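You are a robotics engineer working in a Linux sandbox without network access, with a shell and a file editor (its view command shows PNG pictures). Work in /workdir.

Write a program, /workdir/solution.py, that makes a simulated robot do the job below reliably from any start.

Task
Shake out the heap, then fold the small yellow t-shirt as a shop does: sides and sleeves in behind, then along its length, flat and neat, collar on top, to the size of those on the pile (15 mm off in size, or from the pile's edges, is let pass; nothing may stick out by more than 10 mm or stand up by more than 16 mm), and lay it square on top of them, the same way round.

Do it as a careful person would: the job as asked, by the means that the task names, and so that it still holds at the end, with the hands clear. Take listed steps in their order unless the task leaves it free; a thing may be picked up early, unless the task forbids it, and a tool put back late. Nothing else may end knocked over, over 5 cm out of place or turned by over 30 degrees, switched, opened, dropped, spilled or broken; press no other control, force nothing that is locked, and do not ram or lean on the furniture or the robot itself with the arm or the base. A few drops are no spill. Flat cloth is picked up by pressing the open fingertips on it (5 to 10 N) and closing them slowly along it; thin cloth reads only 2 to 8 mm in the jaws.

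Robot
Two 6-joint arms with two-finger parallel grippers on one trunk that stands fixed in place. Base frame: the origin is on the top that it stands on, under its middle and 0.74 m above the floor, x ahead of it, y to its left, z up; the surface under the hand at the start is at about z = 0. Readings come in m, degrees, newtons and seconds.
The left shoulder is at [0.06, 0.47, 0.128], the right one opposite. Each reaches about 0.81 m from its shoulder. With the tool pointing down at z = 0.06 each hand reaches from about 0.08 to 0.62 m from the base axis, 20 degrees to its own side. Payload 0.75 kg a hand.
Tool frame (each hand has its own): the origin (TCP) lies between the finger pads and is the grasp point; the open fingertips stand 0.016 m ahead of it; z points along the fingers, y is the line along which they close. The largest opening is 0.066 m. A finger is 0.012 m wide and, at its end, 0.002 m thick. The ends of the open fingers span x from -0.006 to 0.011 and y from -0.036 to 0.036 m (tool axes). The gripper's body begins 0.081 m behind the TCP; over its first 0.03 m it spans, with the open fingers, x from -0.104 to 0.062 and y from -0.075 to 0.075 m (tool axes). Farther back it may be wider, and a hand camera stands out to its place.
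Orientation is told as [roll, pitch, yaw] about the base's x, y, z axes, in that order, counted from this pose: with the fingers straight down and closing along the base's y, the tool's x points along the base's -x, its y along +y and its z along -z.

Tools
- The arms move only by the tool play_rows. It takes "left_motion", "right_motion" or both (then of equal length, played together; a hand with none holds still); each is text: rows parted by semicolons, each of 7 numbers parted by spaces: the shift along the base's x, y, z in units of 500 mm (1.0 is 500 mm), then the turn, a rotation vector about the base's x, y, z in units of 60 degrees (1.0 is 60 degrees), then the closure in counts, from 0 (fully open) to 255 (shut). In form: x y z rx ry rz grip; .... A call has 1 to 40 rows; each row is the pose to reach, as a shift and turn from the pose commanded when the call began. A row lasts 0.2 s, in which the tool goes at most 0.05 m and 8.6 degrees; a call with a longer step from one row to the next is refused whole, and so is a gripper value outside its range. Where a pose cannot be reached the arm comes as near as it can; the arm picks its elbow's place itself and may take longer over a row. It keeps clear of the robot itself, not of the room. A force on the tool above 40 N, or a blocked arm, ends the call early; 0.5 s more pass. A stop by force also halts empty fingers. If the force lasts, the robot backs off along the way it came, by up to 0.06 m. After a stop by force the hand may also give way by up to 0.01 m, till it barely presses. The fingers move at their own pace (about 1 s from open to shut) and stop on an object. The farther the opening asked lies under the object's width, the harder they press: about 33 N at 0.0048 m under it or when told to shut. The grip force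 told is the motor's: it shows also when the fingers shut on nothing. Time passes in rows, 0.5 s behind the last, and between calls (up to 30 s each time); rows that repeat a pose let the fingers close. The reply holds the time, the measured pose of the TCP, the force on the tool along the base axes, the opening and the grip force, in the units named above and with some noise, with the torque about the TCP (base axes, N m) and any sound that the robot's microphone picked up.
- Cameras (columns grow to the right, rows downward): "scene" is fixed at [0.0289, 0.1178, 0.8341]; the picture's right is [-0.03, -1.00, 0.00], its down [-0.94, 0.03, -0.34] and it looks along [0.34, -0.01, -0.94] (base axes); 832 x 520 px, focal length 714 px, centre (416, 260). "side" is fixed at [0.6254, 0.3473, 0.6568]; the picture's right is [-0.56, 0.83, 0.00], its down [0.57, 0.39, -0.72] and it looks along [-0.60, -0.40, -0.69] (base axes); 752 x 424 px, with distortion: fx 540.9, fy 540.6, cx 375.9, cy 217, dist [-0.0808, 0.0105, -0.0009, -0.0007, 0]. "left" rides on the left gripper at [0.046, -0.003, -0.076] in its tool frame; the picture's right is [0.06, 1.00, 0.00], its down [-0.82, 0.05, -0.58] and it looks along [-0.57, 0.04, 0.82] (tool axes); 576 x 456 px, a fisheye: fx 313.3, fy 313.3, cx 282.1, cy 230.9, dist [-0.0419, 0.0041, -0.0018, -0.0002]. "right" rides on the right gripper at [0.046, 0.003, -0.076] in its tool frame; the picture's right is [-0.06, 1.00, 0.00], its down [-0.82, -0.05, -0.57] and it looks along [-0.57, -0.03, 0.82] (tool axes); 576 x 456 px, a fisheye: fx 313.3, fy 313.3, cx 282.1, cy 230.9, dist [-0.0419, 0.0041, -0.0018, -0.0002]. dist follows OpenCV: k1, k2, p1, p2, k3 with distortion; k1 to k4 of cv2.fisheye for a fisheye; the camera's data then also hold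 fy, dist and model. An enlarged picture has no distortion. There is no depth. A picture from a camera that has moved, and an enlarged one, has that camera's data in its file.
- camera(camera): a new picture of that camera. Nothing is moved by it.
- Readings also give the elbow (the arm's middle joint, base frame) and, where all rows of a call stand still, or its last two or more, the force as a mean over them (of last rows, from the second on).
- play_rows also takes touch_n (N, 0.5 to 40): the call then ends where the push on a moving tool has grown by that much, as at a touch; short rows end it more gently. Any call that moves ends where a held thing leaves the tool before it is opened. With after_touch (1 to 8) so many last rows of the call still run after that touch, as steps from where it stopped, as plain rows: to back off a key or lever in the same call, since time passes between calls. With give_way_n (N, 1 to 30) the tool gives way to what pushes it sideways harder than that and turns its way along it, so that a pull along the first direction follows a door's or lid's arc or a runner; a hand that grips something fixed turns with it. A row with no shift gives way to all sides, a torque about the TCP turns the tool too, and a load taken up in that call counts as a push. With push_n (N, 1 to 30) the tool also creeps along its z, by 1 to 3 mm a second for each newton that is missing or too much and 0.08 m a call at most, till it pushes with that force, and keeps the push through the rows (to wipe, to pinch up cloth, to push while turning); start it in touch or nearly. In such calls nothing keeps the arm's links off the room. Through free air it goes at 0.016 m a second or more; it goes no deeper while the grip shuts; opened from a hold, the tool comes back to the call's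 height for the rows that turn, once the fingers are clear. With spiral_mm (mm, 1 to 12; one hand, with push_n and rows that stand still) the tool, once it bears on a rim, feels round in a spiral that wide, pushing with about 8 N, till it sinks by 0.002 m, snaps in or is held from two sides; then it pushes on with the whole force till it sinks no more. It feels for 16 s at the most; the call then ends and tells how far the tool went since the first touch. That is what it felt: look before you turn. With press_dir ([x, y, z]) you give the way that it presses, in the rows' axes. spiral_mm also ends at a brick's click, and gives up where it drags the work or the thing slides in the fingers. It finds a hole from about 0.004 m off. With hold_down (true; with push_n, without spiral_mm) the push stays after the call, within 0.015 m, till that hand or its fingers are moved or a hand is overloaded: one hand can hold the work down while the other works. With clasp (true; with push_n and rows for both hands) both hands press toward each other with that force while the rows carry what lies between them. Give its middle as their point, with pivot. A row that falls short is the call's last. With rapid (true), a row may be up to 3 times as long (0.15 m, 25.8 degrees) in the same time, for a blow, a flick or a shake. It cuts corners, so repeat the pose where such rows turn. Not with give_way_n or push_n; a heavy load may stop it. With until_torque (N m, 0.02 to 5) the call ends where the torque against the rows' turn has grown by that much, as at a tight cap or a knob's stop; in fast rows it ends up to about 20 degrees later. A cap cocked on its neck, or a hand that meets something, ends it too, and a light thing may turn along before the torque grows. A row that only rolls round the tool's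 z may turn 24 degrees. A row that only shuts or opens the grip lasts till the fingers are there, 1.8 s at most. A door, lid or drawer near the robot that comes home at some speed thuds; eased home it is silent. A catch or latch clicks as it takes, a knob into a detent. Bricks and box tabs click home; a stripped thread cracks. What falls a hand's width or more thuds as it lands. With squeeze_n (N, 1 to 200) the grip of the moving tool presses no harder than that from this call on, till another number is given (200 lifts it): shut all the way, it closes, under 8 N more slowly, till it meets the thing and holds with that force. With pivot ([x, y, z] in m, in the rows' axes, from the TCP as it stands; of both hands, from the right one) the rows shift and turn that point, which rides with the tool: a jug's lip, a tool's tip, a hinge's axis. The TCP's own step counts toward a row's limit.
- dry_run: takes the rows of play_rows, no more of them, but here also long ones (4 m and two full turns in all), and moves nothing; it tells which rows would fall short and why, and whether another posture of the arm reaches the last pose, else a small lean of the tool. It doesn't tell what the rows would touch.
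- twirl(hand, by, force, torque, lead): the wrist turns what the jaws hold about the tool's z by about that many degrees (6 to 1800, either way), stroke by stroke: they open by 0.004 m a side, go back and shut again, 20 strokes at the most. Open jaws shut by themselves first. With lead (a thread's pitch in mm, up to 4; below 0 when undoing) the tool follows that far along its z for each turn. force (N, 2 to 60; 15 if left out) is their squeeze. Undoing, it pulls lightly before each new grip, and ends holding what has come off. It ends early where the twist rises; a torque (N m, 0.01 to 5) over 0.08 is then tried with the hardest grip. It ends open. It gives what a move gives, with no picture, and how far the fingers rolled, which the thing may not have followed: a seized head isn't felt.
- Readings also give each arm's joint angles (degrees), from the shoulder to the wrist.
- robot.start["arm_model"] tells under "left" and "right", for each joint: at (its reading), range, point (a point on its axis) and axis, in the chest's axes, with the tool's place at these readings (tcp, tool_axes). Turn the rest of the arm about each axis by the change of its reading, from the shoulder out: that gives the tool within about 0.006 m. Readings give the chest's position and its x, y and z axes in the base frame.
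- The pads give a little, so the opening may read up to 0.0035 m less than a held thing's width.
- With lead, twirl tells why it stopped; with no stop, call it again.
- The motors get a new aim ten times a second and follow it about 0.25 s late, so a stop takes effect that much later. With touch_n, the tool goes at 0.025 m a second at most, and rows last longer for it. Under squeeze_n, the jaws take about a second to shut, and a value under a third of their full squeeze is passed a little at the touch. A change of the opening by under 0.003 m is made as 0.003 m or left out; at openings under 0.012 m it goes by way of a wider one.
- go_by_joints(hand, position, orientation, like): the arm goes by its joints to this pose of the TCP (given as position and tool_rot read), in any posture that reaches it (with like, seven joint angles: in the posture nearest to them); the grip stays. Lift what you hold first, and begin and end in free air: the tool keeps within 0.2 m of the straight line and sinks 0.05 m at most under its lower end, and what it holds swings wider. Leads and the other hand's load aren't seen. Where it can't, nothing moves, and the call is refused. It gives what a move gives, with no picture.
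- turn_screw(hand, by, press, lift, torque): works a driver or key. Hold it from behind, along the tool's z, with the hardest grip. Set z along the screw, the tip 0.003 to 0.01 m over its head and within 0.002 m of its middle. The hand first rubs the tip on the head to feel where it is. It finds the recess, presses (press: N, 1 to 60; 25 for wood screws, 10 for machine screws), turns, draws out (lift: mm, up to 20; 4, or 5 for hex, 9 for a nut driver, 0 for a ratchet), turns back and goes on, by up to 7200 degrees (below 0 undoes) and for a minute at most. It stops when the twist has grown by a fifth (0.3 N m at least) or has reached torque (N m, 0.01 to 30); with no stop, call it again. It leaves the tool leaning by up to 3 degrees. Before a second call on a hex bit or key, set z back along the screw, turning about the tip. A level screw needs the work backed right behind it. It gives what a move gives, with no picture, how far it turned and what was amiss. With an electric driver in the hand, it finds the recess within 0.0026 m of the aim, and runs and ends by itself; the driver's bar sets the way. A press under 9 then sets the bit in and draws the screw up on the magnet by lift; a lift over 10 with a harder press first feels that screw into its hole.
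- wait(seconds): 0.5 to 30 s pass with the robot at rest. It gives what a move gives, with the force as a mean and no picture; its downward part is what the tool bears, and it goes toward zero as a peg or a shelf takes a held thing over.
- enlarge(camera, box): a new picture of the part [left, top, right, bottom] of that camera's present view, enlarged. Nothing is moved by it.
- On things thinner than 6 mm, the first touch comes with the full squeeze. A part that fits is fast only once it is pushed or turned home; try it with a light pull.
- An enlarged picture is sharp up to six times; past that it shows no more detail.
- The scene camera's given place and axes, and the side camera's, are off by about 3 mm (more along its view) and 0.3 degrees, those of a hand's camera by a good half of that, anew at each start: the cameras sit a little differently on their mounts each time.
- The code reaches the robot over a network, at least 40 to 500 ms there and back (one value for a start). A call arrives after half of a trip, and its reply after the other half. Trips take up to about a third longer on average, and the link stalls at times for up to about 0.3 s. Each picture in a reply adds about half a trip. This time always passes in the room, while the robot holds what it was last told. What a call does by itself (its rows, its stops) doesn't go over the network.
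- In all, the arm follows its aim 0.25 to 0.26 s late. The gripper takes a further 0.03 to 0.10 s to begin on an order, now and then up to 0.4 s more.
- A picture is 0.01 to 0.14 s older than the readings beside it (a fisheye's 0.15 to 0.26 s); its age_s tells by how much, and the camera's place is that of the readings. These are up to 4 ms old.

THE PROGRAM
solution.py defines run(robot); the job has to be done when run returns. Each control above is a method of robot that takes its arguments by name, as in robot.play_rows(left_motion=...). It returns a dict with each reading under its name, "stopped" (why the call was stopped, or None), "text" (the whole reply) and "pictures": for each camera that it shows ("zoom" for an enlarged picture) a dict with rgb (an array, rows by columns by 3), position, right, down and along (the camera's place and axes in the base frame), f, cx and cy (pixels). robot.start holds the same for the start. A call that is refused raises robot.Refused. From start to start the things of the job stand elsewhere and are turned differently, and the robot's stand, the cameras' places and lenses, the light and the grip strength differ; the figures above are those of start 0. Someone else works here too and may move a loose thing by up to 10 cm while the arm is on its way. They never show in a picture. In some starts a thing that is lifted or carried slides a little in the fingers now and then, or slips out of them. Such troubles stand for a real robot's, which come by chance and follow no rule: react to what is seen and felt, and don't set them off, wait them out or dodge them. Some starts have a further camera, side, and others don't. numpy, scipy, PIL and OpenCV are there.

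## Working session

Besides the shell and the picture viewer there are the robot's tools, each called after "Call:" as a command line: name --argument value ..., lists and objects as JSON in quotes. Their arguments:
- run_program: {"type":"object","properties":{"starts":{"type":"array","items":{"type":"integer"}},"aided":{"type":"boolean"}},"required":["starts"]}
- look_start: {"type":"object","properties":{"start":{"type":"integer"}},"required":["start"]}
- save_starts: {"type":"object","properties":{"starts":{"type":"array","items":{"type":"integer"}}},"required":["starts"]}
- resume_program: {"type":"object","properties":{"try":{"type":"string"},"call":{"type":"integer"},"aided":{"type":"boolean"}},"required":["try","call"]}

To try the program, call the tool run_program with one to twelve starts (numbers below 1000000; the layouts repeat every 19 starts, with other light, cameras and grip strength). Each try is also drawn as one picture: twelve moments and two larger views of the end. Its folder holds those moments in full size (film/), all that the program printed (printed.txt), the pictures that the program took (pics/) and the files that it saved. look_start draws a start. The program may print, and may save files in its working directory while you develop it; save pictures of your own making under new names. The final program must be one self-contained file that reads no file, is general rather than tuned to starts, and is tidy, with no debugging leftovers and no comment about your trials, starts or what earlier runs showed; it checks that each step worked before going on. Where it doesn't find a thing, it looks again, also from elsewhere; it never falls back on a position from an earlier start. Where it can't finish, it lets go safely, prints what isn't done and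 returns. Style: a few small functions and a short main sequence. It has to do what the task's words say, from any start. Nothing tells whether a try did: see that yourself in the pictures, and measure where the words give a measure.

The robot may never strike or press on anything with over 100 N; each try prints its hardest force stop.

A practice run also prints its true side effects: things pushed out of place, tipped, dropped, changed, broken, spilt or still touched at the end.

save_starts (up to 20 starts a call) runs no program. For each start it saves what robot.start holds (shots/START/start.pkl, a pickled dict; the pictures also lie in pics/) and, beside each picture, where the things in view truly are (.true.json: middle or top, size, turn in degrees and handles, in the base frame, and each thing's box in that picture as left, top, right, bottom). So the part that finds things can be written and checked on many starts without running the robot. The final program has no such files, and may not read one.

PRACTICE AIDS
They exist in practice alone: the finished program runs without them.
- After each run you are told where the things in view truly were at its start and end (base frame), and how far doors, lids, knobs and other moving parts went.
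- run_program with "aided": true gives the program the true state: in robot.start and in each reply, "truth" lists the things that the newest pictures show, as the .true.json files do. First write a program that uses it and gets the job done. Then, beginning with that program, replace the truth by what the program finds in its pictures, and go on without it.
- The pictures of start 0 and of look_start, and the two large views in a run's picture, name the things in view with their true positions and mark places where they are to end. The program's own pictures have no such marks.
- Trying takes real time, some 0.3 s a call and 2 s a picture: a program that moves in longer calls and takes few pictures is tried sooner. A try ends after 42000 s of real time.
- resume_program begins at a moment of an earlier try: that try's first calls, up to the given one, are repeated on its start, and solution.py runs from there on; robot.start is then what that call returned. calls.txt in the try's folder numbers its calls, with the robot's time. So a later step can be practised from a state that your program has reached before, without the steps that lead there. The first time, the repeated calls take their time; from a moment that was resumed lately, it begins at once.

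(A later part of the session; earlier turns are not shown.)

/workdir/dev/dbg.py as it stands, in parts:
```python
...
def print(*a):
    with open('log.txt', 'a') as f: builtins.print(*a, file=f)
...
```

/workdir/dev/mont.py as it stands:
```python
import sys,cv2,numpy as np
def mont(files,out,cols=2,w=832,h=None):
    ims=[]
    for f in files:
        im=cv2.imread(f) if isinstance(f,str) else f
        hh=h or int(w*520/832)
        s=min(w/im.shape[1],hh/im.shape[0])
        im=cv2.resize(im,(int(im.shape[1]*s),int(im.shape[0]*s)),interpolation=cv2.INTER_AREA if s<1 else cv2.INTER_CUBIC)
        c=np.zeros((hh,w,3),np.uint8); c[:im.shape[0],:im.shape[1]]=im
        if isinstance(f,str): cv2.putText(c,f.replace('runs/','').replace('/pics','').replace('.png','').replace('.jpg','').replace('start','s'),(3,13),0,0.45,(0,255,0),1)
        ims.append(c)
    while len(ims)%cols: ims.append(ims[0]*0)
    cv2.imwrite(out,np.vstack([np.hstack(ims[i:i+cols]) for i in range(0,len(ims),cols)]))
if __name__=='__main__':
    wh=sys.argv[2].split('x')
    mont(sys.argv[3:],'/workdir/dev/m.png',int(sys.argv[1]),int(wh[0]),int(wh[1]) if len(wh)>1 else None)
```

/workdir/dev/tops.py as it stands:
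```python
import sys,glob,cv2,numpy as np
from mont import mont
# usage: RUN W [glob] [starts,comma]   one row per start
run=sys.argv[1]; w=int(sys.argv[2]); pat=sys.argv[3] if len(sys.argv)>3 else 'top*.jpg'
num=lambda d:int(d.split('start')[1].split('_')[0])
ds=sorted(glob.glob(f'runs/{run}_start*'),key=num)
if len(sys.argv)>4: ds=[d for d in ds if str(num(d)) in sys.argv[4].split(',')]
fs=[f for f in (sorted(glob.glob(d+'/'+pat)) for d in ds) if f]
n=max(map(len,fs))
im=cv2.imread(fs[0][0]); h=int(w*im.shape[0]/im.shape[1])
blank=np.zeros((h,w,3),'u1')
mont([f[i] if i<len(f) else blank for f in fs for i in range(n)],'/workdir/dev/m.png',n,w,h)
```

Call:
run_program --starts '[228,248,268,288,308,328,349,369,389,409,431,453]' --aided true

```text
start 228: the program ran to its end; ended at 179 s after 79 calls; force stops 0; side effects: prop pile was pushed out of place; picture: runs/013_start228/film.png
truly, at the start (base frame, m): small yellow t-shirt middle [0.334, 0.095, 0.023], its own corners (two of the hem, then the upper outer ends) [[0.269, 0.032, 0.002], [0.36, 0.019, 0.014], [0.426, 0.051, 0.01], [0.25, 0.163, 0.001]], the middle of its top edge [0.441, 0.124, 0.013], 24% lying open; lens fluid bottle middle [0.345, -0.217, 0.037], turned -90.0 degrees; white dropper nozzle middle [0.275, -0.217, 0.014], turned 90.0 degrees; blue dropper cap middle [0.21, -0.217, 0.01], turned 90.0 degrees; folded green t-shirt middle [0.339, 0.412, 0.03], turned -125.0 degrees; folded orange t-shirt middle [0.34, 0.416, 0.01], turned -128.0 degrees; green tray middle [0.515, -0.31, 0.011], turned -90.0 degrees; red cloth middle [0.301, -0.399, 0.017], its own corners [[0.217, -0.335, 0.01], [0.269, -0.381, 0.001], [0.283, -0.527, 0.001], [0.404, -0.385,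 0.001]], 29% lying open
truly, at the end (base frame, m): small yellow t-shirt middle [0.3, 0.202, 0.053], its own corners (two of the hem, then the upper outer ends) [[0.402, 0.278, 0.052], [0.397, 0.162, 0.056], [0.358, 0.185, 0.065], [0.341, 0.203, 0.059]], the middle of its top edge [0.391, 0.197, 0.054], 31% lying open; folded green t-shirt middle [0.312, 0.204, 0.03], turned -90.0 degrees; folded orange t-shirt middle [0.318, 0.21, 0.01], turned -93.0 degrees; blue dropper cap middle [0.21, -0.217, 0.01], turned 90.0 degrees; white dropper nozzle middle [0.275, -0.217, 0.014], turned 90.0 degrees; lens fluid bottle middle [0.345, -0.217, 0.037], turned -90.0 degrees

start 248: the program ran to its end; ended at 516 s after 182 calls; force stops 0; side effects: none; picture: runs/013_start248/film.png
truly, at the start (base frame, m): small yellow t-shirt middle [0.339, 0.095, 0.025], its own corners (two of the hem, then the upper outer ends) [[0.325, 0.123, 0.001], [0.249, 0.149, 0.002], [0.296, 0.164, 0.005], [0.379, 0.049, 0.008]], the middle of its top edge [0.332, 0.203, 0.002], 25% lying open; lens fluid bottle middle [0.345, -0.217, 0.037], turned -90.0 degrees; white dropper nozzle middle [0.275, -0.217, 0.014], turned 90.0 degrees; folded green t-shirt middle [0.355, 0.475, 0.03], turned -114.0 degrees; blue dropper cap middle [0.21, -0.217, 0.01], turned 90.0 degrees; folded orange t-shirt middle [0.358, 0.477, 0.01], turned -116.0 degrees; green tray middle [0.515, -0.31, 0.011], turned -90.0 degrees; red cloth middle [0.301, -0.399, 0.017], its own corners [[0.217, -0.335, 0.01], [0.269, -0.381, 0.001], [0.283, -0.527, 0.001], [0.403, -0.385, 0.001]], 29% lying open
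truly, at the end (base frame, m): small yellow t-shirt middle [0.441, 0.09, 0.011], its own corners (two of the hem, then the upper outer ends) [[0.509, -0.143, 0.002], [0.335, 0.06, 0.01], [0.482, 0.21, 0.055], [0.315, 0.008, 0.001]], the middle of its top edge [0.411, 0.208, 0.002], 50% lying open; folded green t-shirt middle [0.355, 0.475, 0.03], turned -114.0 degrees; blue dropper cap middle [0.21, -0.217, 0.01], turned 90.0 degrees; folded orange t-shirt middle [0.358, 0.477, 0.01], turned -116.0 degrees; white dropper nozzle middle [0.275, -0.217, 0.014], turned 90.0 degrees; red cloth middle [0.301, -0.399, 0.017], its own corners [[0.217, -0.335, 0.01], [0.269, -0.381, 0.001], [0.283, -0.527, 0.001], [0.403, -0.385, 0.001]], 29% lying open; lens fluid bottle middle [0.345, -0.217, 0.037], turned -90.0 degrees; green tray middle [0.515, -0.31, 0.011], turned -90.0 degrees; nylon glide ring middle [0.12, -0.645, 0.006], turned 90.0 degrees

start 268: the program ran to its end; ended at 485 s after 177 calls; force stops 0; side effects: none; picture: runs/013_start268/film.png
truly, at the start (base frame, m): small yellow t-shirt middle [0.345, 0.106, 0.023], its own corners (two of the hem, then the upper outer ends) [[0.421, 0.055, 0.002], [0.414, 0.147, 0.014], [0.369, 0.206, 0.01], [0.296, 0.01, 0.001]], the middle of its top edge [0.294, 0.205, 0.013], 24% lying open; folded green t-shirt middle [0.372, 0.451, 0.03], turned -103.0 degrees; folded orange t-shirt middle [0.377, 0.454, 0.01], turned -105.0 degrees; lens fluid bottle middle [0.345, -0.217, 0.037], turned -90.0 degrees; white dropper nozzle middle [0.275, -0.217, 0.014], turned 90.0 degrees; blue dropper cap middle [0.21, -0.217, 0.01], turned 90.0 degrees; green tray middle [0.515, -0.31,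 0.011], turned -90.0 degrees; red cloth middle [0.301, -0.399, 0.017], its own corners [[0.217, -0.335, 0.01], [0.269, -0.381, 0.001], [0.283, -0.527, 0.001], [0.404, -0.385, 0.001]], 29% lying open
truly, at the end (base frame, m): small yellow t-shirt middle [0.446, 0.092, 0.011], its own corners (two of the hem, then the upper outer ends) [[0.516, -0.109, 0.003], [0.39, 0.07, 0.013], [0.469, 0.199, 0.036], [0.278, 0.016, 0.001]], the middle of its top edge [0.363, 0.194, 0.019], 52% lying open; folded green t-shirt middle [0.372, 0.451, 0.03], turned -103.0 degrees; blue dropper cap middle [0.21, -0.217, 0.01], turned 90.0 degrees; folded orange t-shirt middle [0.377, 0.454, 0.01], turned -105.0 degrees; white dropper nozzle middle [0.275, -0.217, 0.014], turned 90.0 degrees; red cloth middle [0.301, -0.399, 0.017], its own corners [[0.217, -0.335, 0.01], [0.269, -0.381, 0.001], [0.283, -0.527, 0.001], [0.404, -0.385, 0.001]], 29% lying open; lens fluid bottle middle [0.345, -0.217, 0.037], turned -90.0 degrees; green tray middle [0.515, -0.31, 0.011], turned -90.0 degrees

start 288: the program ran to its end; ended at 442 s after 154 calls; force stops 0; side effects: none; picture: runs/013_start288/film.png
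truly, at the start (base frame, m): small yellow t-shirt middle [0.335, 0.115, 0.023], its own corners (two of the hem, then the upper outer ends) [[0.392, 0.186, 0.002], [0.3, 0.188, 0.015], [0.238, 0.148, 0.01], [0.426, 0.058, 0.001]], the middle of its top edge [0.231, 0.073, 0.013], 24% lying open; lens fluid bottle middle [0.345, -0.217, 0.037], turned -90.0 degrees; white dropper nozzle middle [0.275, -0.217, 0.014], turned 90.0 degrees; folded green t-shirt middle [0.324, 0.409, 0.03], turned -105.0 degrees; blue dropper cap middle [0.21, -0.217, 0.01], turned 90.0 degrees; folded orange t-shirt middle [0.328, 0.412, 0.01], turned -108.0 degrees; green tray middle [0.515, -0.31, 0.011], turned -90.0 degrees; red cloth middle [0.301, -0.399, 0.017], its own corners [[0.217, -0.335, 0.01], [0.269, -0.381, 0.001], [0.283, -0.527, 0.001], [0.404, -0.385, 0.001]], 29% lying open
truly, at the end (base frame, m): small yellow t-shirt middle [0.425, 0.056, 0.012], its own corners (two of the hem, then the upper outer ends) [[0.368, 0.22, 0.002], [0.446, 0.186, 0.014], [0.42, -0.052, 0.003], [0.275, 0.041, 0.006]], the middle of its top edge [0.464, -0.087, 0.01], 57% lying open; folded green t-shirt middle [0.324, 0.409, 0.03], turned -105.0 degrees; folded orange t-shirt middle [0.328, 0.412, 0.01], turned -108.0 degrees; blue dropper cap middle [0.21, -0.217, 0.01], turned 90.0 degrees; white dropper nozzle middle [0.275, -0.217, 0.014], turned 90.0 degrees; red cloth middle [0.301, -0.399, 0.017], its own corners [[0.217, -0.335, 0.01], [0.269, -0.381, 0.001], [0.283, -0.527, 0.001], [0.404, -0.385, 0.001]], 29% lying open; lens fluid bottle middle [0.345, -0.217, 0.037], turned -90.0 degrees; green tray middle [0.515, -0.31, 0.011], turned -90.0 degrees

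start 308: the program ran to its end; ended at 448 s after 150 calls; force stops 0; side effects: none; picture: runs/013_start308/film.png
truly, at the start (base frame, m): small yellow t-shirt middle [0.331, 0.096, 0.023], its own corners (two of the hem, then the upper outer ends) [[0.251, 0.052, 0.002], [0.336, 0.016, 0.015], [0.409, 0.028, 0.01], [0.268, 0.183, 0.001]], the middle of its top edge [0.443, 0.095, 0.013], 24% lying open; folded green t-shirt middle [0.398, 0.424, 0.03], turned -64.0 degrees; folded orange t-shirt middle [0.399, 0.433, 0.01], turned -67.0 degrees; lens fluid bottle middle [0.345, -0.217, 0.037], turned -90.0 degrees; white dropper nozzle middle [0.275, -0.217, 0.014], turned 90.0 degrees; blue dropper cap middle [0.21, -0.217, 0.01], turned 90.0 degrees; green tray middle [0.515, -0.31, 0.011], turned -90.0 degrees; red cloth middle [0.301, -0.399, 0.017], its own corners [[0.217, -0.335, 0.01], [0.269, -0.381, 0.001], [0.283, -0.527, 0.001], [0.404, -0.385, 0.001]], 29% lying open
truly, at the end (base frame, m): small yellow t-shirt middle [0.445, 0.079, 0.01], its own corners (two of the hem, then the upper outer ends) [[0.522, -0.163, 0.009], [0.322, 0.017, 0.016], [0.526, 0.213, 0.027], [0.332, 0.014, 0.009]], the middle of its top edge [0.416, 0.217, 0.002], 50% lying open; blue dropper cap middle [0.21, -0.217, 0.01], turned 90.0 degrees; folded green t-shirt middle [0.398, 0.424, 0.03], turned -64.0 degrees; white dropper nozzle middle [0.275, -0.217, 0.014], turned 90.0 degrees; folded orange t-shirt middle [0.399, 0.433, 0.01], turned -67.0 degrees; red cloth middle [0.301, -0.399, 0.017], its own corners [[0.217, -0.335, 0.01], [0.269, -0.381, 0.001], [0.283, -0.527, 0.001], [0.404, -0.385, 0.001]], 29% lying open; lens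 fluid bottle middle [0.345, -0.217, 0.037], turned -90.0 degrees; green tray middle [0.515, -0.31, 0.011], turned -90.0 degrees

start 328: the program ran to its end; ended at 425 s after 149 calls; force stops 0; side effects: none; picture: runs/013_start328/film.png
truly, at the start (base frame, m): small yellow t-shirt middle [0.337, 0.094, 0.025], its own corners (two of the hem, then the upper outer ends) [[0.328, 0.125, 0.001], [0.258, 0.164, 0.002], [0.307, 0.17, 0.005], [0.368, 0.042, 0.008]], the middle of its top edge [0.35, 0.202, 0.002], 25% lying open; lens fluid bottle middle [0.345, -0.217, 0.037], turned -90.0 degrees; white dropper nozzle middle [0.275, -0.217, 0.014], turned 90.0 degrees; blue dropper cap middle [0.21, -0.217, 0.01], turned 90.0 degrees; folded green t-shirt middle [0.328, 0.386, 0.03], turned -65.0 degrees; folded orange t-shirt middle [0.33, 0.396, 0.01], turned -68.0 degrees; green tray middle [0.515, -0.31, 0.011], turned -90.0 degrees; red cloth middle [0.301, -0.399, 0.017], its own corners [[0.217, -0.335, 0.01], [0.269, -0.381, 0.001], [0.283, -0.527, 0.001], [0.404, -0.385, 0.001]], 29% lying open
truly, at the end (base frame, m): small yellow t-shirt middle [0.422, 0.076, 0.012], its own corners (two of the hem, then the upper outer ends) [[0.484, 0.169, 0.006], [0.362, 0.115, 0.033], [0.537, -0.11, 0.008], [0.3, 0.201, 0.001]], the middle of its top edge [0.345, -0.029, 0.013], 51% lying open; folded green t-shirt middle [0.328, 0.386, 0.03], turned -65.0 degrees; blue dropper cap middle [0.21, -0.217, 0.01], turned 90.0 degrees; folded orange t-shirt middle [0.33, 0.396, 0.01], turned -68.0 degrees; white dropper nozzle middle [0.275, -0.217, 0.014], turned 90.0 degrees; red cloth middle [0.301, -0.399, 0.017], its own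 corners [[0.217, -0.335, 0.01], [0.269, -0.381, 0.001], [0.283, -0.527, 0.001], [0.404, -0.385, 0.001]], 29% lying open; lens fluid bottle middle [0.345, -0.217, 0.037], turned -90.0 degrees; green tray middle [0.515, -0.31, 0.011], turned -90.0 degrees; nylon glide ring middle [0.12, -0.645, 0.006], turned 90.0 degrees

start 349: the program ran to its end; ended at 478 s after 168 calls; force stops 0; side effects: none; picture: runs/013_start349/film.png
truly, at the start (base frame, m): small yellow t-shirt middle [0.338, 0.096, 0.023], its own corners (two of the hem, then the upper outer ends) [[0.302, 0.011, 0.002], [0.391, 0.035, 0.015], [0.441, 0.09, 0.01], [0.234, 0.125, 0.001]], the middle of its top edge [0.426, 0.164, 0.013], 24% lying open; folded green t-shirt middle [0.416, 0.385, 0.03], turned -104.0 degrees; lens fluid bottle middle [0.345, -0.217, 0.037], turned -90.0 degrees; folded orange t-shirt middle [0.42, 0.389, 0.01], turned -106.0 degrees; white dropper nozzle middle [0.275, -0.217, 0.014], turned 90.0 degrees; blue dropper cap middle [0.21, -0.217, 0.01], turned 90.0 degrees; green tray middle [0.515, -0.31, 0.011], turned -90.0 degrees; red cloth middle [0.301, -0.399, 0.017], its own corners [[0.217, -0.335, 0.01], [0.269, -0.381, 0.001], [0.283, -0.527, 0.001], [0.403, -0.385, 0.001]], 29% lying open
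truly, at the end (base frame, m): small yellow t-shirt middle [0.449, 0.126, 0.013], its own corners (two of the hem, then the upper outer ends) [[0.527, -0.089, 0.008], [0.274, 0.033, 0.005], [0.352, 0.254, 0.017], [0.429, 0.161, 0.001]], the middle of its top edge [0.558, 0.205, 0.004], 54% lying open; blue dropper cap middle [0.21, -0.217, 0.01], turned 90.0 degrees; white dropper nozzle middle [0.275, -0.217, 0.014], turned 90.0 degrees; folded green t-shirt middle [0.416, 0.385, 0.03], turned -104.0 degrees; lens fluid bottle middle [0.345, -0.217, 0.037], turned -90.0 degrees; red cloth middle [0.301, -0.399, 0.017], its own corners [[0.217, -0.335, 0.01], [0.269, -0.381, 0.001], [0.283, -0.527, 0.001], [0.403, -0.385, 0.001]], 29% lying open; folded orange t-shirt middle [0.42, 0.389, 0.01], turned -106.0 degrees; green tray middle [0.515, -0.31, 0.011], turned -90.0 degrees

start 369: the program ran to its end; ended at 321 s after 127 calls; force stops 0; side effects: prop pile was pushed out of place; picture: runs/013_start369/film.png
truly, at the start (base frame, m): small yellow t-shirt middle [0.329, 0.115, 0.025], its own corners (two of the hem, then the upper outer ends) [[0.347, 0.089, 0.001], [0.426, 0.074, 0.002], [0.382, 0.052, 0.005], [0.283, 0.154, 0.008]], the middle of its top edge [0.352, 0.009, 0.002], 25% lying open; lens fluid bottle middle [0.345, -0.217, 0.037], turned -90.0 degrees; white dropper nozzle middle [0.275, -0.217, 0.014], turned 90.0 degrees; blue dropper cap middle [0.21, -0.217, 0.01], turned 90.0 degrees; folded green t-shirt middle [0.417, 0.48, 0.03], turned -89.0 degrees; folded orange t-shirt middle [0.423, 0.485, 0.01], turned -92.0 degrees
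truly, at the end (base frame, m): small yellow t-shirt middle [0.29, 0.22, 0.046], its own corners (two of the hem, then the upper outer ends) [[0.397, 0.285, 0.008], [0.378, 0.142, 0.052], [0.33, 0.198, 0.052], [0.333, 0.352, 0.001]], the middle of its top edge [0.373, 0.174, 0.058], 38% lying open; folded green t-shirt middle [0.29, 0.211, 0.03], turned -100.0 degrees; folded orange t-shirt middle [0.295, 0.215, 0.01], turned -103.0 degrees; blue dropper cap middle [0.21, -0.217, 0.01], turned 90.0 degrees; white dropper nozzle middle [0.275, -0.217, 0.014], turned 90.0 degrees; lens fluid bottle middle [0.345, -0.217, 0.037], turned -90.0 degrees

start 389: the program ran to its end; ended at 353 s after 123 calls; force stops 0; side effects: none; picture: runs/013_start389/film.png
truly, at the start (base frame, m): small yellow t-shirt middle [0.341, 0.098, 0.023], its own corners (two of the hem, then the upper outer ends) [[0.347, 0.007, 0.002], [0.416, 0.067, 0.014], [0.436, 0.138, 0.01], [0.236, 0.079, 0.001]], the middle of its top edge [0.391, 0.198, 0.013], 24% lying open; lens fluid bottle middle [0.345, -0.217, 0.037], turned -90.0 degrees; folded green t-shirt middle [0.323, 0.438, 0.03], turned -79.0 degrees; white dropper nozzle middle [0.275, -0.217, 0.014], turned 90.0 degrees; folded orange t-shirt middle [0.327, 0.448, 0.01], turned -81.0 degrees; blue dropper cap middle [0.21, -0.217, 0.01], turned 90.0 degrees; green tray middle [0.515, -0.31, 0.011], turned -90.0 degrees; red cloth middle [0.301, -0.399, 0.017], its own corners [[0.217, -0.335, 0.01], [0.269, -0.381, 0.001], [0.283, -0.527, 0.001], [0.403, -0.385, 0.001]], 29% lying open
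truly, at the end (base frame, m): small yellow t-shirt middle [0.445, 0.09, 0.01], its own corners (two of the hem, then the upper outer ends) [[0.326, 0.249, 0.002], [0.303, -0.018, 0.004], [0.514, -0.132, 0.004], [0.522, 0.23, 0.001]], the middle of its top edge [0.41, 0.081, 0.013], 58% lying open; folded green t-shirt middle [0.323, 0.438, 0.03], turned -79.0 degrees; folded orange t-shirt middle [0.327, 0.448, 0.01], turned -81.0 degrees; blue dropper cap middle [0.21, -0.217, 0.01], turned 90.0 degrees; white dropper nozzle middle [0.275, -0.217, 0.014], turned 90.0 degrees; red cloth middle [0.301, -0.399, 0.017], its own corners [[0.217, -0.335, 0.01], [0.269, -0.381, 0.001], [0.283, -0.527, 0.001], [0.403, -0.385, 0.001]], 29% lying open; lens fluid bottle middle [0.345, -0.217, 0.037], turned -90.0 degrees; green tray middle [0.515, -0.31, 0.011], turned -90.0 degrees

start 409: the program ran to its end; ended at 381 s after 146 calls; force stops 0; side effects: none; picture: runs/013_start409/film.png
truly, at the start (base frame, m): small yellow t-shirt middle [0.345, 0.106, 0.023], its own corners (two of the hem, then the upper outer ends) [[0.421, 0.056, 0.002], [0.414, 0.148, 0.015], [0.369, 0.206, 0.01], [0.296, 0.01, 0.001]], the middle of its top edge [0.294, 0.205, 0.013], 24% lying open; lens fluid bottle middle [0.345, -0.217, 0.037], turned -90.0 degrees; white dropper nozzle middle [0.275, -0.217, 0.014], turned 90.0 degrees; blue dropper cap middle [0.21, -0.217, 0.01], turned 90.0 degrees; folded green t-shirt middle [0.396, 0.43, 0.03], turned -60.0 degrees; folded orange t-shirt middle [0.397, 0.437, 0.01], turned -62.0 degrees; green tray middle [0.515, -0.31, 0.011], turned -90.0 degrees; red cloth middle [0.301, -0.399, 0.017], its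 own corners [[0.217, -0.335, 0.01], [0.269, -0.381, 0.001], [0.283, -0.527, 0.001], [0.404, -0.385, 0.001]], 29% lying open
truly, at the end (base frame, m): small yellow t-shirt middle [0.321, 0.04, 0.007], its own corners (two of the hem, then the upper outer ends) [[0.131, 0.167, 0.003], [0.143, -0.069, 0.002], [0.403, -0.143, 0.003], [0.408, 0.212, 0.001]], the middle of its top edge [0.45, 0.035, 0.002], 87% lying open; blue dropper cap middle [0.21, -0.217, 0.01], turned 90.0 degrees; folded green t-shirt middle [0.396, 0.43, 0.03], turned -60.0 degrees; white dropper nozzle middle [0.275, -0.217, 0.014], turned 90.0 degrees; folded orange t-shirt middle [0.397, 0.437, 0.01], turned -62.0 degrees; red cloth middle [0.301, -0.399, 0.017], its own corners [[0.217, -0.335, 0.01], [0.269, -0.381, 0.001], [0.283, -0.527, 0.001], [0.404, -0.385, 0.001]], 29% lying open; lens fluid bottle middle [0.345, -0.217, 0.037], turned -90.0 degrees; green tray middle [0.515, -0.31, 0.011], turned -90.0 degrees

start 431: the program ran to its end; ended at 512 s after 160 calls; force stops 1, the hardest at 43 N; side effects: none; picture: runs/013_start431/film.png
truly, at the start (base frame, m): small yellow t-shirt middle [0.325, 0.111, 0.025], its own corners (two of the hem, then the upper outer ends) [[0.354, 0.097, 0.001], [0.43, 0.124, 0.002], [0.402, 0.083, 0.005], [0.266, 0.122, 0.008]], the middle of its top edge [0.397, 0.03, 0.002], 25% lying open; lens fluid bottle middle [0.345, -0.217, 0.037], turned -90.0 degrees; white dropper nozzle middle [0.275, -0.217, 0.014], turned 90.0 degrees; blue dropper cap middle [0.21, -0.217, 0.01], turned 90.0 degrees; folded green t-shirt middle [0.416, 0.441, 0.03], turned -122.0 degrees; folded orange t-shirt middle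 [0.417, 0.446, 0.01], turned -124.0 degrees; green tray middle [0.515, -0.31, 0.011], turned -90.0 degrees; red cloth middle [0.301, -0.399, 0.017], its own corners [[0.217, -0.335, 0.01], [0.269, -0.381, 0.001], [0.283, -0.527, 0.001], [0.404, -0.385, 0.001]], 29% lying open
truly, at the end (base frame, m): small yellow t-shirt middle [0.469, 0.077, 0.013], its own corners (two of the hem, then the upper outer ends) [[0.512, 0.22, 0.033], [0.508, 0.134, 0.009], [0.505, -0.111, 0.004], [0.352, 0.191, 0.001]], the middle of its top edge [0.401, -0.023, 0.004], 40% lying open; blue dropper cap middle [0.21, -0.217, 0.01], turned 90.0 degrees; folded green t-shirt middle [0.416, 0.441, 0.03], turned -122.0 degrees; white dropper nozzle middle [0.275, -0.217, 0.014], turned 90.0 degrees; red cloth middle [0.301, -0.399, 0.017], its own corners [[0.217, -0.335, 0.01], [0.269, -0.381, 0.001], [0.283, -0.527, 0.001], [0.404, -0.385, 0.001]], 29% lying open; lens fluid bottle middle [0.345, -0.217, 0.037], turned -90.0 degrees; folded orange t-shirt middle [0.417, 0.446, 0.01], turned -124.0 degrees; green tray middle [0.515, -0.31, 0.011], turned -90.0 degrees; nylon glide ring middle [0.12, -0.645, 0.006], turned 90.0 degrees

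start 453: the program ran to its end; ended at 404 s after 160 calls; force stops 0; side effects: none; picture: runs/013_start453/film.png
truly, at the start (base frame, m): small yellow t-shirt middle [0.346, 0.108, 0.025], its own corners (two of the hem, then the upper outer ends) [[0.316, 0.096, 0.001], [0.286, 0.022, 0.002], [0.274, 0.07, 0.005], [0.394, 0.145, 0.008]], the middle of its top edge [0.237, 0.109, 0.002], 25% lying open; lens fluid bottle middle [0.345, -0.217, 0.037], turned -90.0 degrees; white dropper nozzle middle [0.275, -0.217, 0.014], turned 90.0 degrees; blue dropper cap middle [0.21, -0.217, 0.01], turned 90.0 degrees; folded green t-shirt middle [0.434, 0.465, 0.03], turned -114.0 degrees; folded orange t-shirt middle [0.437, 0.467, 0.01], turned -117.0 degrees; green tray middle [0.515, -0.31, 0.011], turned -90.0 degrees; red cloth middle [0.301, -0.399, 0.017], its own corners [[0.217, -0.335, 0.01], [0.269, -0.381, 0.001], [0.283, -0.527, 0.001], [0.403, -0.385, 0.001]], 29% lying open
truly, at the end (base frame, m): small yellow t-shirt middle [0.452, 0.06, 0.015], its own corners (two of the hem, then the upper outer ends) [[0.421, 0.201, 0.002], [0.447, 0.184, 0.002], [0.475, -0.051, 0.01], [0.317, 0.085, 0.01]], the middle of its top edge [0.455, -0.073, 0.002], 43% lying open; blue dropper cap middle [0.21, -0.217, 0.01], turned 90.0 degrees; white dropper nozzle middle [0.275, -0.217, 0.014], turned 90.0 degrees; folded green t-shirt middle [0.434, 0.465, 0.03], turned -114.0 degrees; red cloth middle [0.301, -0.399, 0.017], its own corners [[0.217, -0.335, 0.01], [0.269, -0.381, 0.001], [0.283, -0.527, 0.001], [0.403, -0.385, 0.001]], 29% lying open; lens fluid bottle middle [0.345, -0.217, 0.037], turned -90.0 degrees; folded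 orange t-shirt middle [0.437, 0.467, 0.01], turned -117.0 degrees; green tray middle [0.515, -0.31, 0.011], turned -90.0 degrees; nylon glide ring middle [0.12, -0.645, 0.006], turned 90.0 degrees
```

```bash
cd /workdir; for d in runs/013_*; do echo "== $d $(grep -E 'rope' $d/log.txt | sed 's/ *rope //' | tr '\n' ' ')"; grep -E "MISHAP" $d/log.txt | cut -c1-150 | sort | uniq -c; done; tail -22 runs/013_start228/log.txt | cut -c1-260; python3 dev/mont.py 5 380x368 runs/013_start228/top*.jpg runs/013_start228/snap*.jpg 2>/dev/null ||  python3 dev/mont.py 5 380x368 runs/013_start228/top*.jpg
```

```text
== runs/013_start228 0.369 
      1    MISHAP stopped in row 3 (left hand): the arm was blocked (upper arm on something outside); the commanded pose is now the measured one
== runs/013_start248 0.326 0.327 0.326 0.283 0.249 0.305 0.3 0.31 0.313 0.354 0.331 0.353 
      1    MISHAP the shirt would not lie flat
== runs/013_start268 0.309 0.241 0.312 0.28 0.322 0.354 0.291 0.308 0.32 0.287 0.309 0.277 
      1    MISHAP the fingers caught no cloth
      1    MISHAP the shirt would not lie flat
== runs/013_start288 0.372 0.278 0.322 0.298 0.273 0.311 0.235 0.347 0.273 0.268 
      2    MISHAP the fingers caught no cloth
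      1    MISHAP the shirt would not lie flat
== runs/013_start308 0.393 0.379 0.308 0.309 0.284 0.329 0.312 0.305 0.408 
      2    MISHAP the cloth slipped from the fingers
      1    MISHAP the shirt would not lie flat
== runs/013_start328 0.258 0.335 0.35 0.316 0.355 0.353 0.31 0.337 0.327 0.327 
      3    MISHAP the fingers caught no cloth
      1    MISHAP the shirt would not lie flat
== runs/013_start349 0.32 0.363 0.333 0.236 0.357 0.294 0.291 0.239 0.322 0.273 0.271 
      1    MISHAP the fingers caught no cloth
      1    MISHAP the shirt would not lie flat
== runs/013_start369 0.25 0.194 0.366 
      1    MISHAP stopped in row 2 (left hand): the arm was blocked (upper arm on something outside); the commanded pose is now the measured one
== runs/013_start389 0.343 0.375 0.335 0.314 0.341 0.316 
      1    MISHAP the fingers caught no cloth
      1    MISHAP the shirt would not lie flat
== runs/013_start409 0.335 0.273 0.291 0.307 0.253 0.292 0.314 0.316 
      1    MISHAP the shirt would not lie flat
== runs/013_start431 0.212 0.31 0.279 0.186 0.286 0.181 0.249 0.226 0.304 0.255 
      1    MISHAP stopped in row 3 (right hand): the force on the tool passed its limit at 43 N (the readings are from after the stop); the commanded pose is 
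      1    MISHAP the shirt would not lie flat
== runs/013_start453 0.301 0.331 0.312 0.354 0.267 0.284 0.253 0.282 0.282 0.252 
      1    MISHAP the fingers caught no cloth
      1    MISHAP the shirt would not lie flat
#62 148.9s/1750 finish/find_pile | l [240,414,270] e[-1,-1,-7] F[0,-1,-3] w65.9
   truepile [0.339,0.412,-35.0] under [-0.001,0.004]
   top07 (call 63)
   pile left [0.338,0.405,-37.11] [1.0,1.0,1.0] 0.03
#64 151.9s/1753 finish/draw_pile | l [338,405,44] e[1,0,0] F[0,-1,3] w65.9
#65 153.3s/1754 finish/draw_pile | l [338,405,44] e[1,0,-8] F[-1,0,6] w65.9
#66 156.3s/1760 finish/draw_pile | l [312,192,44] e[5,6,-10] F[-4,8,9] w65.4
#67 158.7s/1763 draw_pile/park | l [280,470,200] e[0,-1,-17] F[1,1,-3] w65.9
#68 159.5s/1764 finish/draw_pile/park/jump | l [280,470,200] e[-2,-1,-8] F[1,0,-4] w65.9
   truepile [0.313,0.205,0.0] under [0.006,0.005]
   top08 (call 69)
   drawn [0.315,0.203,-0.086] [1.0,1.0,1.0]
   truth [[0.119,0.064,0.002],[0.129,-0.047,0.002],[0.431,0.021,0.001],[0.416,-0.03,0.005]] neck [0.5,0.002,0.002] open 0.58 top 0.022
   top09 (call 70)
#71 164.2s/1783 fold_onto/pinch | l [318,43,3] e[3,-2,5] F[0,0,12] w39.8 | r [317,-49,3] e[0,1,8] F[-3,-5,16] w40.3
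#72 166.6s/1860 finish/fold_onto/pinch | l [318,43,3] e[2,-1,5] F[2,-2,9] w4.2 | r [317,-49,3] e[0,0,8] F[3,4,10] w6.1
#73 170.1s/1962 fold_onto | l [420,252,276] e[1,-2,-7] F[-3,-1,-5] w4.0 | r [420,154,276] e[-2,-7,-12] F[-8,-9,-4] w5.8
#75 174.5s/2096 fold_onto | l [228,252,56] e[1,0,2] F[4,-5,0] w4.0 | r [228,154,56] e[10,-7,-2] F[5,9,6] w6.1
#77 176.5s/2159 finish/fold_onto/let_go | l [228,252,56] e[1,0,2] F[0,-1,-2] w22.1 | r [228,154,56] e[11,-6,-1] F[0,2,1] w21.9
#78 177.7s/2192 fold_onto | l [191,252,66] e[1,1,0] F[4,-4,-2] w22.1 | r [191,154,66] e[-2,-6,-20] F[2,12,-3] w21.9
#79 178.8s/2209 fold_onto/park | l [280,470,200] e[-94,-207,-115] F[0,1,3] w22.1 | r [200,-300,200] e[-15,436,-130] F[1,1,3] w21.9 !! the left upper arm leant on something, up to 46 N hardest press of base, trunk or arm so far: 45 N stops so far: 1 stopped in 
   MISHAP stopped in row 3 (left hand): the arm was blocked (upper arm on something outside); the commanded pose is now the measured one
```

View /workdir/dev/m.png

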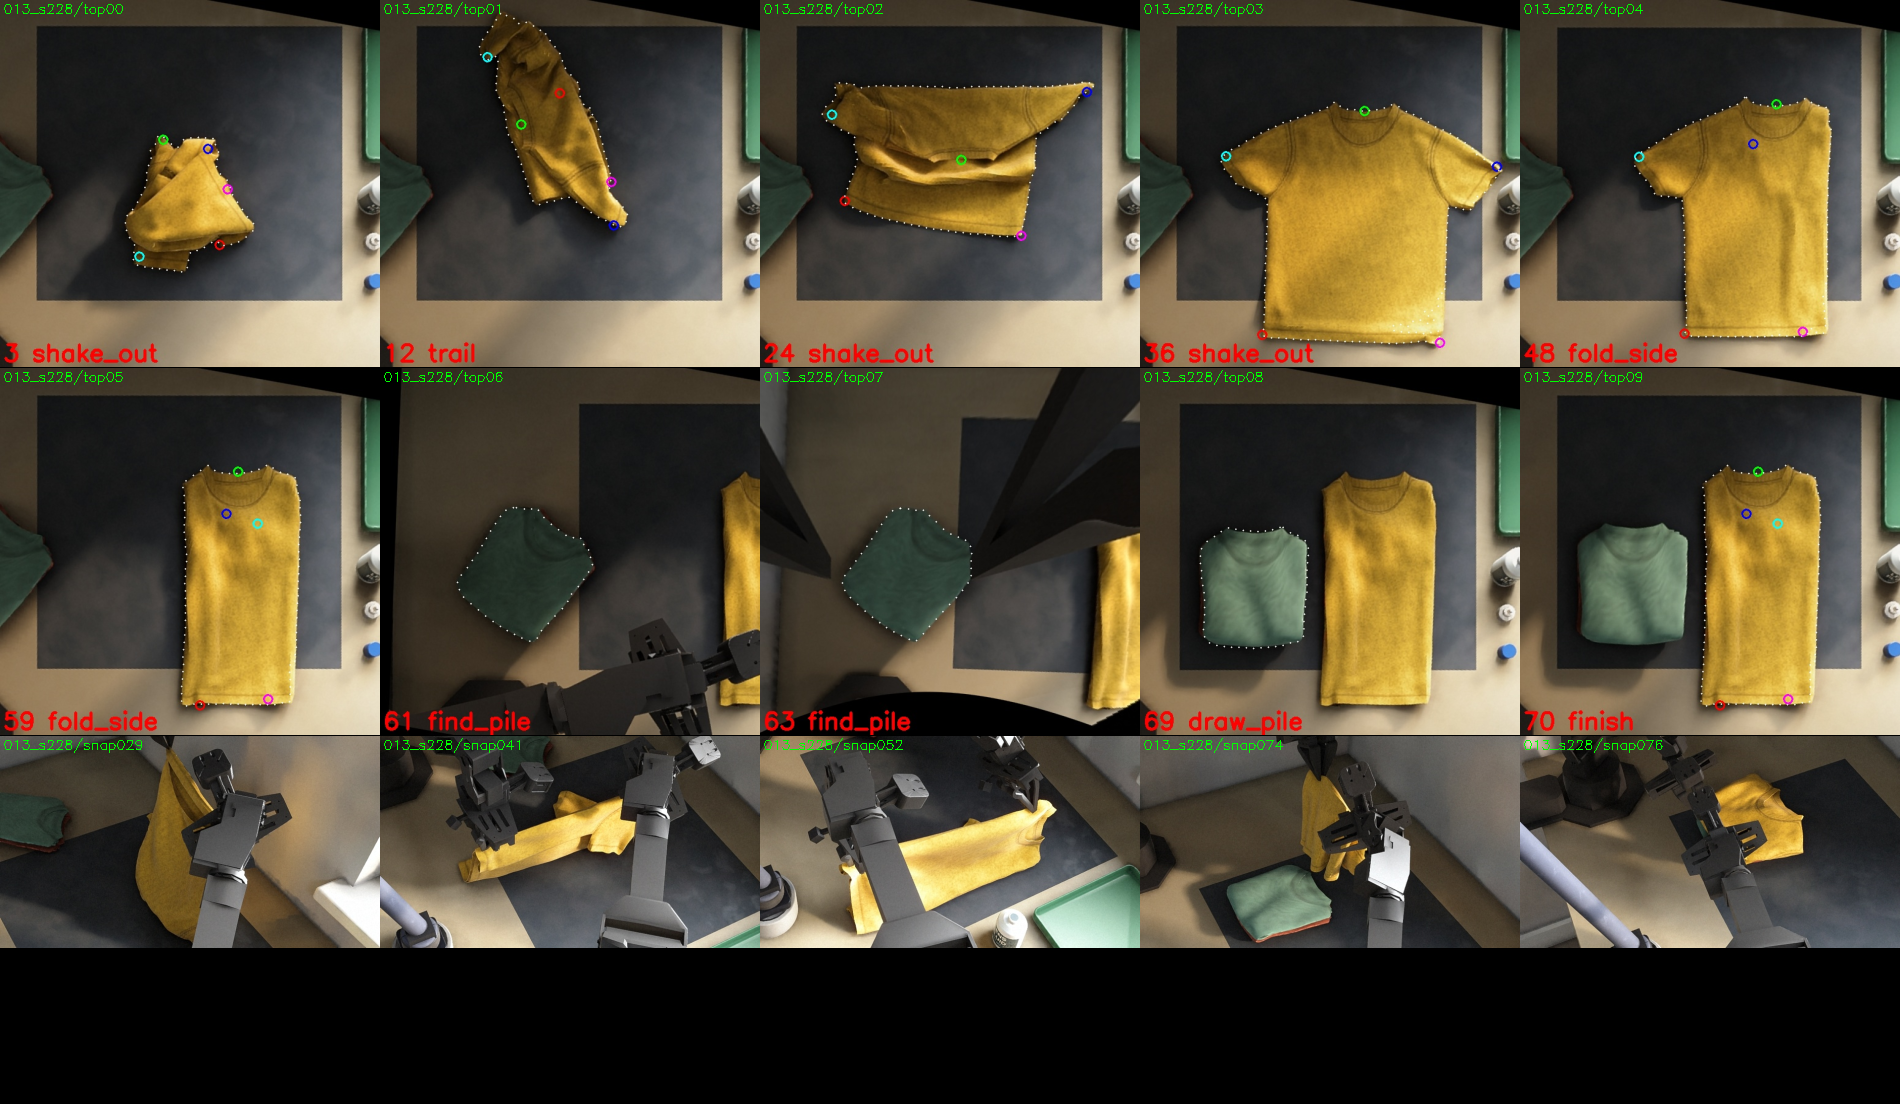

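```bash
cd /workdir && ls runs/013_start228/film | tr '\n' ' '; python3 -c "
import cv2,numpy as np
a=cv2.imread('runs/013_start228/film.png');print(a.shape)
h=a.shape[0]; cv2.imwrite('dev/m1.png',a[int(h*.6):])"; python3 dev/tops.py 013 135 'top0*.jpg' 308,369,389,409,431 && cp dev/m.png dev/m2.png; python3 dev/tops.py 013 135 'top1[0-3].jpg' 308,369,389,409,431; python3 -c "
import cv2,numpy as np
cv2.imwrite('dev/m.png',np.hstack([cv2.imread('dev/m2.png'),cv2.imread('dev/m.png')]))"; grep -B3 -h "caught no" runs/013_*/log.txt | grep -A0 "w0\.[0-9]" | cut -c1-170; grep -B3 -h "MISHAP stopped in row 3 (right" runs/013_start431/log.txt | cut -c1-200;  grep -B2 -h "slipped" runs/013_start308/log.txt | cut -c1-200
```

```text
00_0s.png 01_17s.png 02_32s.png 03_44s.png 04_61s.png 05_74s.png 06_89s.png 07_106s.png 08_127s.png 09_142s.png 10_160s.png 11_179s.png (1000, 1280, 3)
#83 227.2s/2739 shake_out/spread/pinch | l [678,249,3] e[-1,2,-2] F[-12,5,8] w0.0 | r [362,90,3] e[0,0,-1] F[-5,-12,8] w2.7
--
#14 44.0s/441 shake_out/spread/pinch | l [611,241,3] e[-1,4,-2] F[-2,1,8] w0.0 | r [304,32,3] e[4,-5,-6] F[2,-2,8] w2.8
--
#69 205.5s/2219 shake_out/spread/pinch | l [644,239,3] e[0,6,-1] F[-6,3,8] w0.4 | r [397,126,3] e[0,-1,5] F[0,2,7] w2.2
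--
#23 72.9s/899 shake_out/spread/pinch | l [622,238,3] e[-3,2,-3] F[-15,7,8] w0.0 | r [367,21,3] e[-1,-1,1] F[-2,-1,9] w4.2
--
#39 125.0s/1396 shake_out/spread/pinch | l [659,244,3] e[-3,4,-1] F[-16,7,8] w0.8 | r [358,65,3] e[0,-2,1] F[-2,-5,8] w4.5
--
#64 193.6s/2045 shake_out/spread/pinch | l [647,248,3] e[-2,5,-2] F[-4,2,6] w0.6 | r [335,78,3] e[4,0,3] F[0,-1,9] w2.5
--
#74 204.6s/2353 shake_out/spread/pinch | l [609,280,3] e[-3,5,-3] F[-12,6,7] w0.8 | r [363,21,3] e[6,-7,-4] F[0,-2,6] w4.6
--
#77 223.5s/2498 shake_out/spread/pinch | l [638,208,3] e[1,3,4] F[-10,7,7] w0.7 | r [358,66,3] e[1,-3,-4] F[-9,-18,11] w2.5
--
#66 158.9s/1766 shake_out/spread/pinch | l [608,232,3] e[-3,8,-2] F[-12,6,7] w0.0 | r [321,26,3] e[3,-2,-3] F[3,5,11] w3.8
#94 297.2s/3328 spread/pinch | l [369,336,165] e[-4,3,-5] F[-6,3,-2] w40.4 | r [421,-54,165] e[-1,0,-7] F[2,3,2] w40.6
#95 306.2s/3332 spread/pinch | l [456,206,98] e[0,1,-3] F[2,0,3] w40.4 | r [636,186,98] e[0,2,14] F[-9,-8,16] w40.6
#96 307.7s/3333 spread/pinch | l [456,206,3] e[-3,3,43] F[0,0,-4] w40.4 | r [636,186,3] e[5,8,100] F[-4,-6,5] w40.6 !! right hand out of reach, approached as far as the arm can: row 3 (row 3: joint 2,
   MISHAP stopped in row 3 (right hand): the force on the tool passed its limit at 43 N (the readings are from after the stop); the commanded pose is now the measured one
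#17 48.8s/538 spread | l [300,264,440] e[4,-1,-3] F[4,-3,7] w1.1 | r [300,-144,440] e[3,0,-14] F[-1,-2,-8] w2.3
#18 51.3s/574 spread | l [150,264,360] e[0,1,1] F[0,-1,4] w0.8 | r [150,-144,360] e[1,0,-2] F[1,1,5] w2.3
   MISHAP the cloth slipped from the fingers
--
#124 373.3s/3577 shake_out/spread/pinch | l [645,229,3] e[-2,4,-2] F[-17,9,8] w1.1 | r [367,105,3] e[2,-5,-1] F[-4,-10,8] w2.7
#125 375.5s/3602 spread | l [486,241,200] e[5,-2,-19] F[11,-7,3] w0.8 | r [320,-14,200] e[-1,0,-18] F[4,6,-1] w2.7
   MISHAP the cloth slipped from the fingers
```

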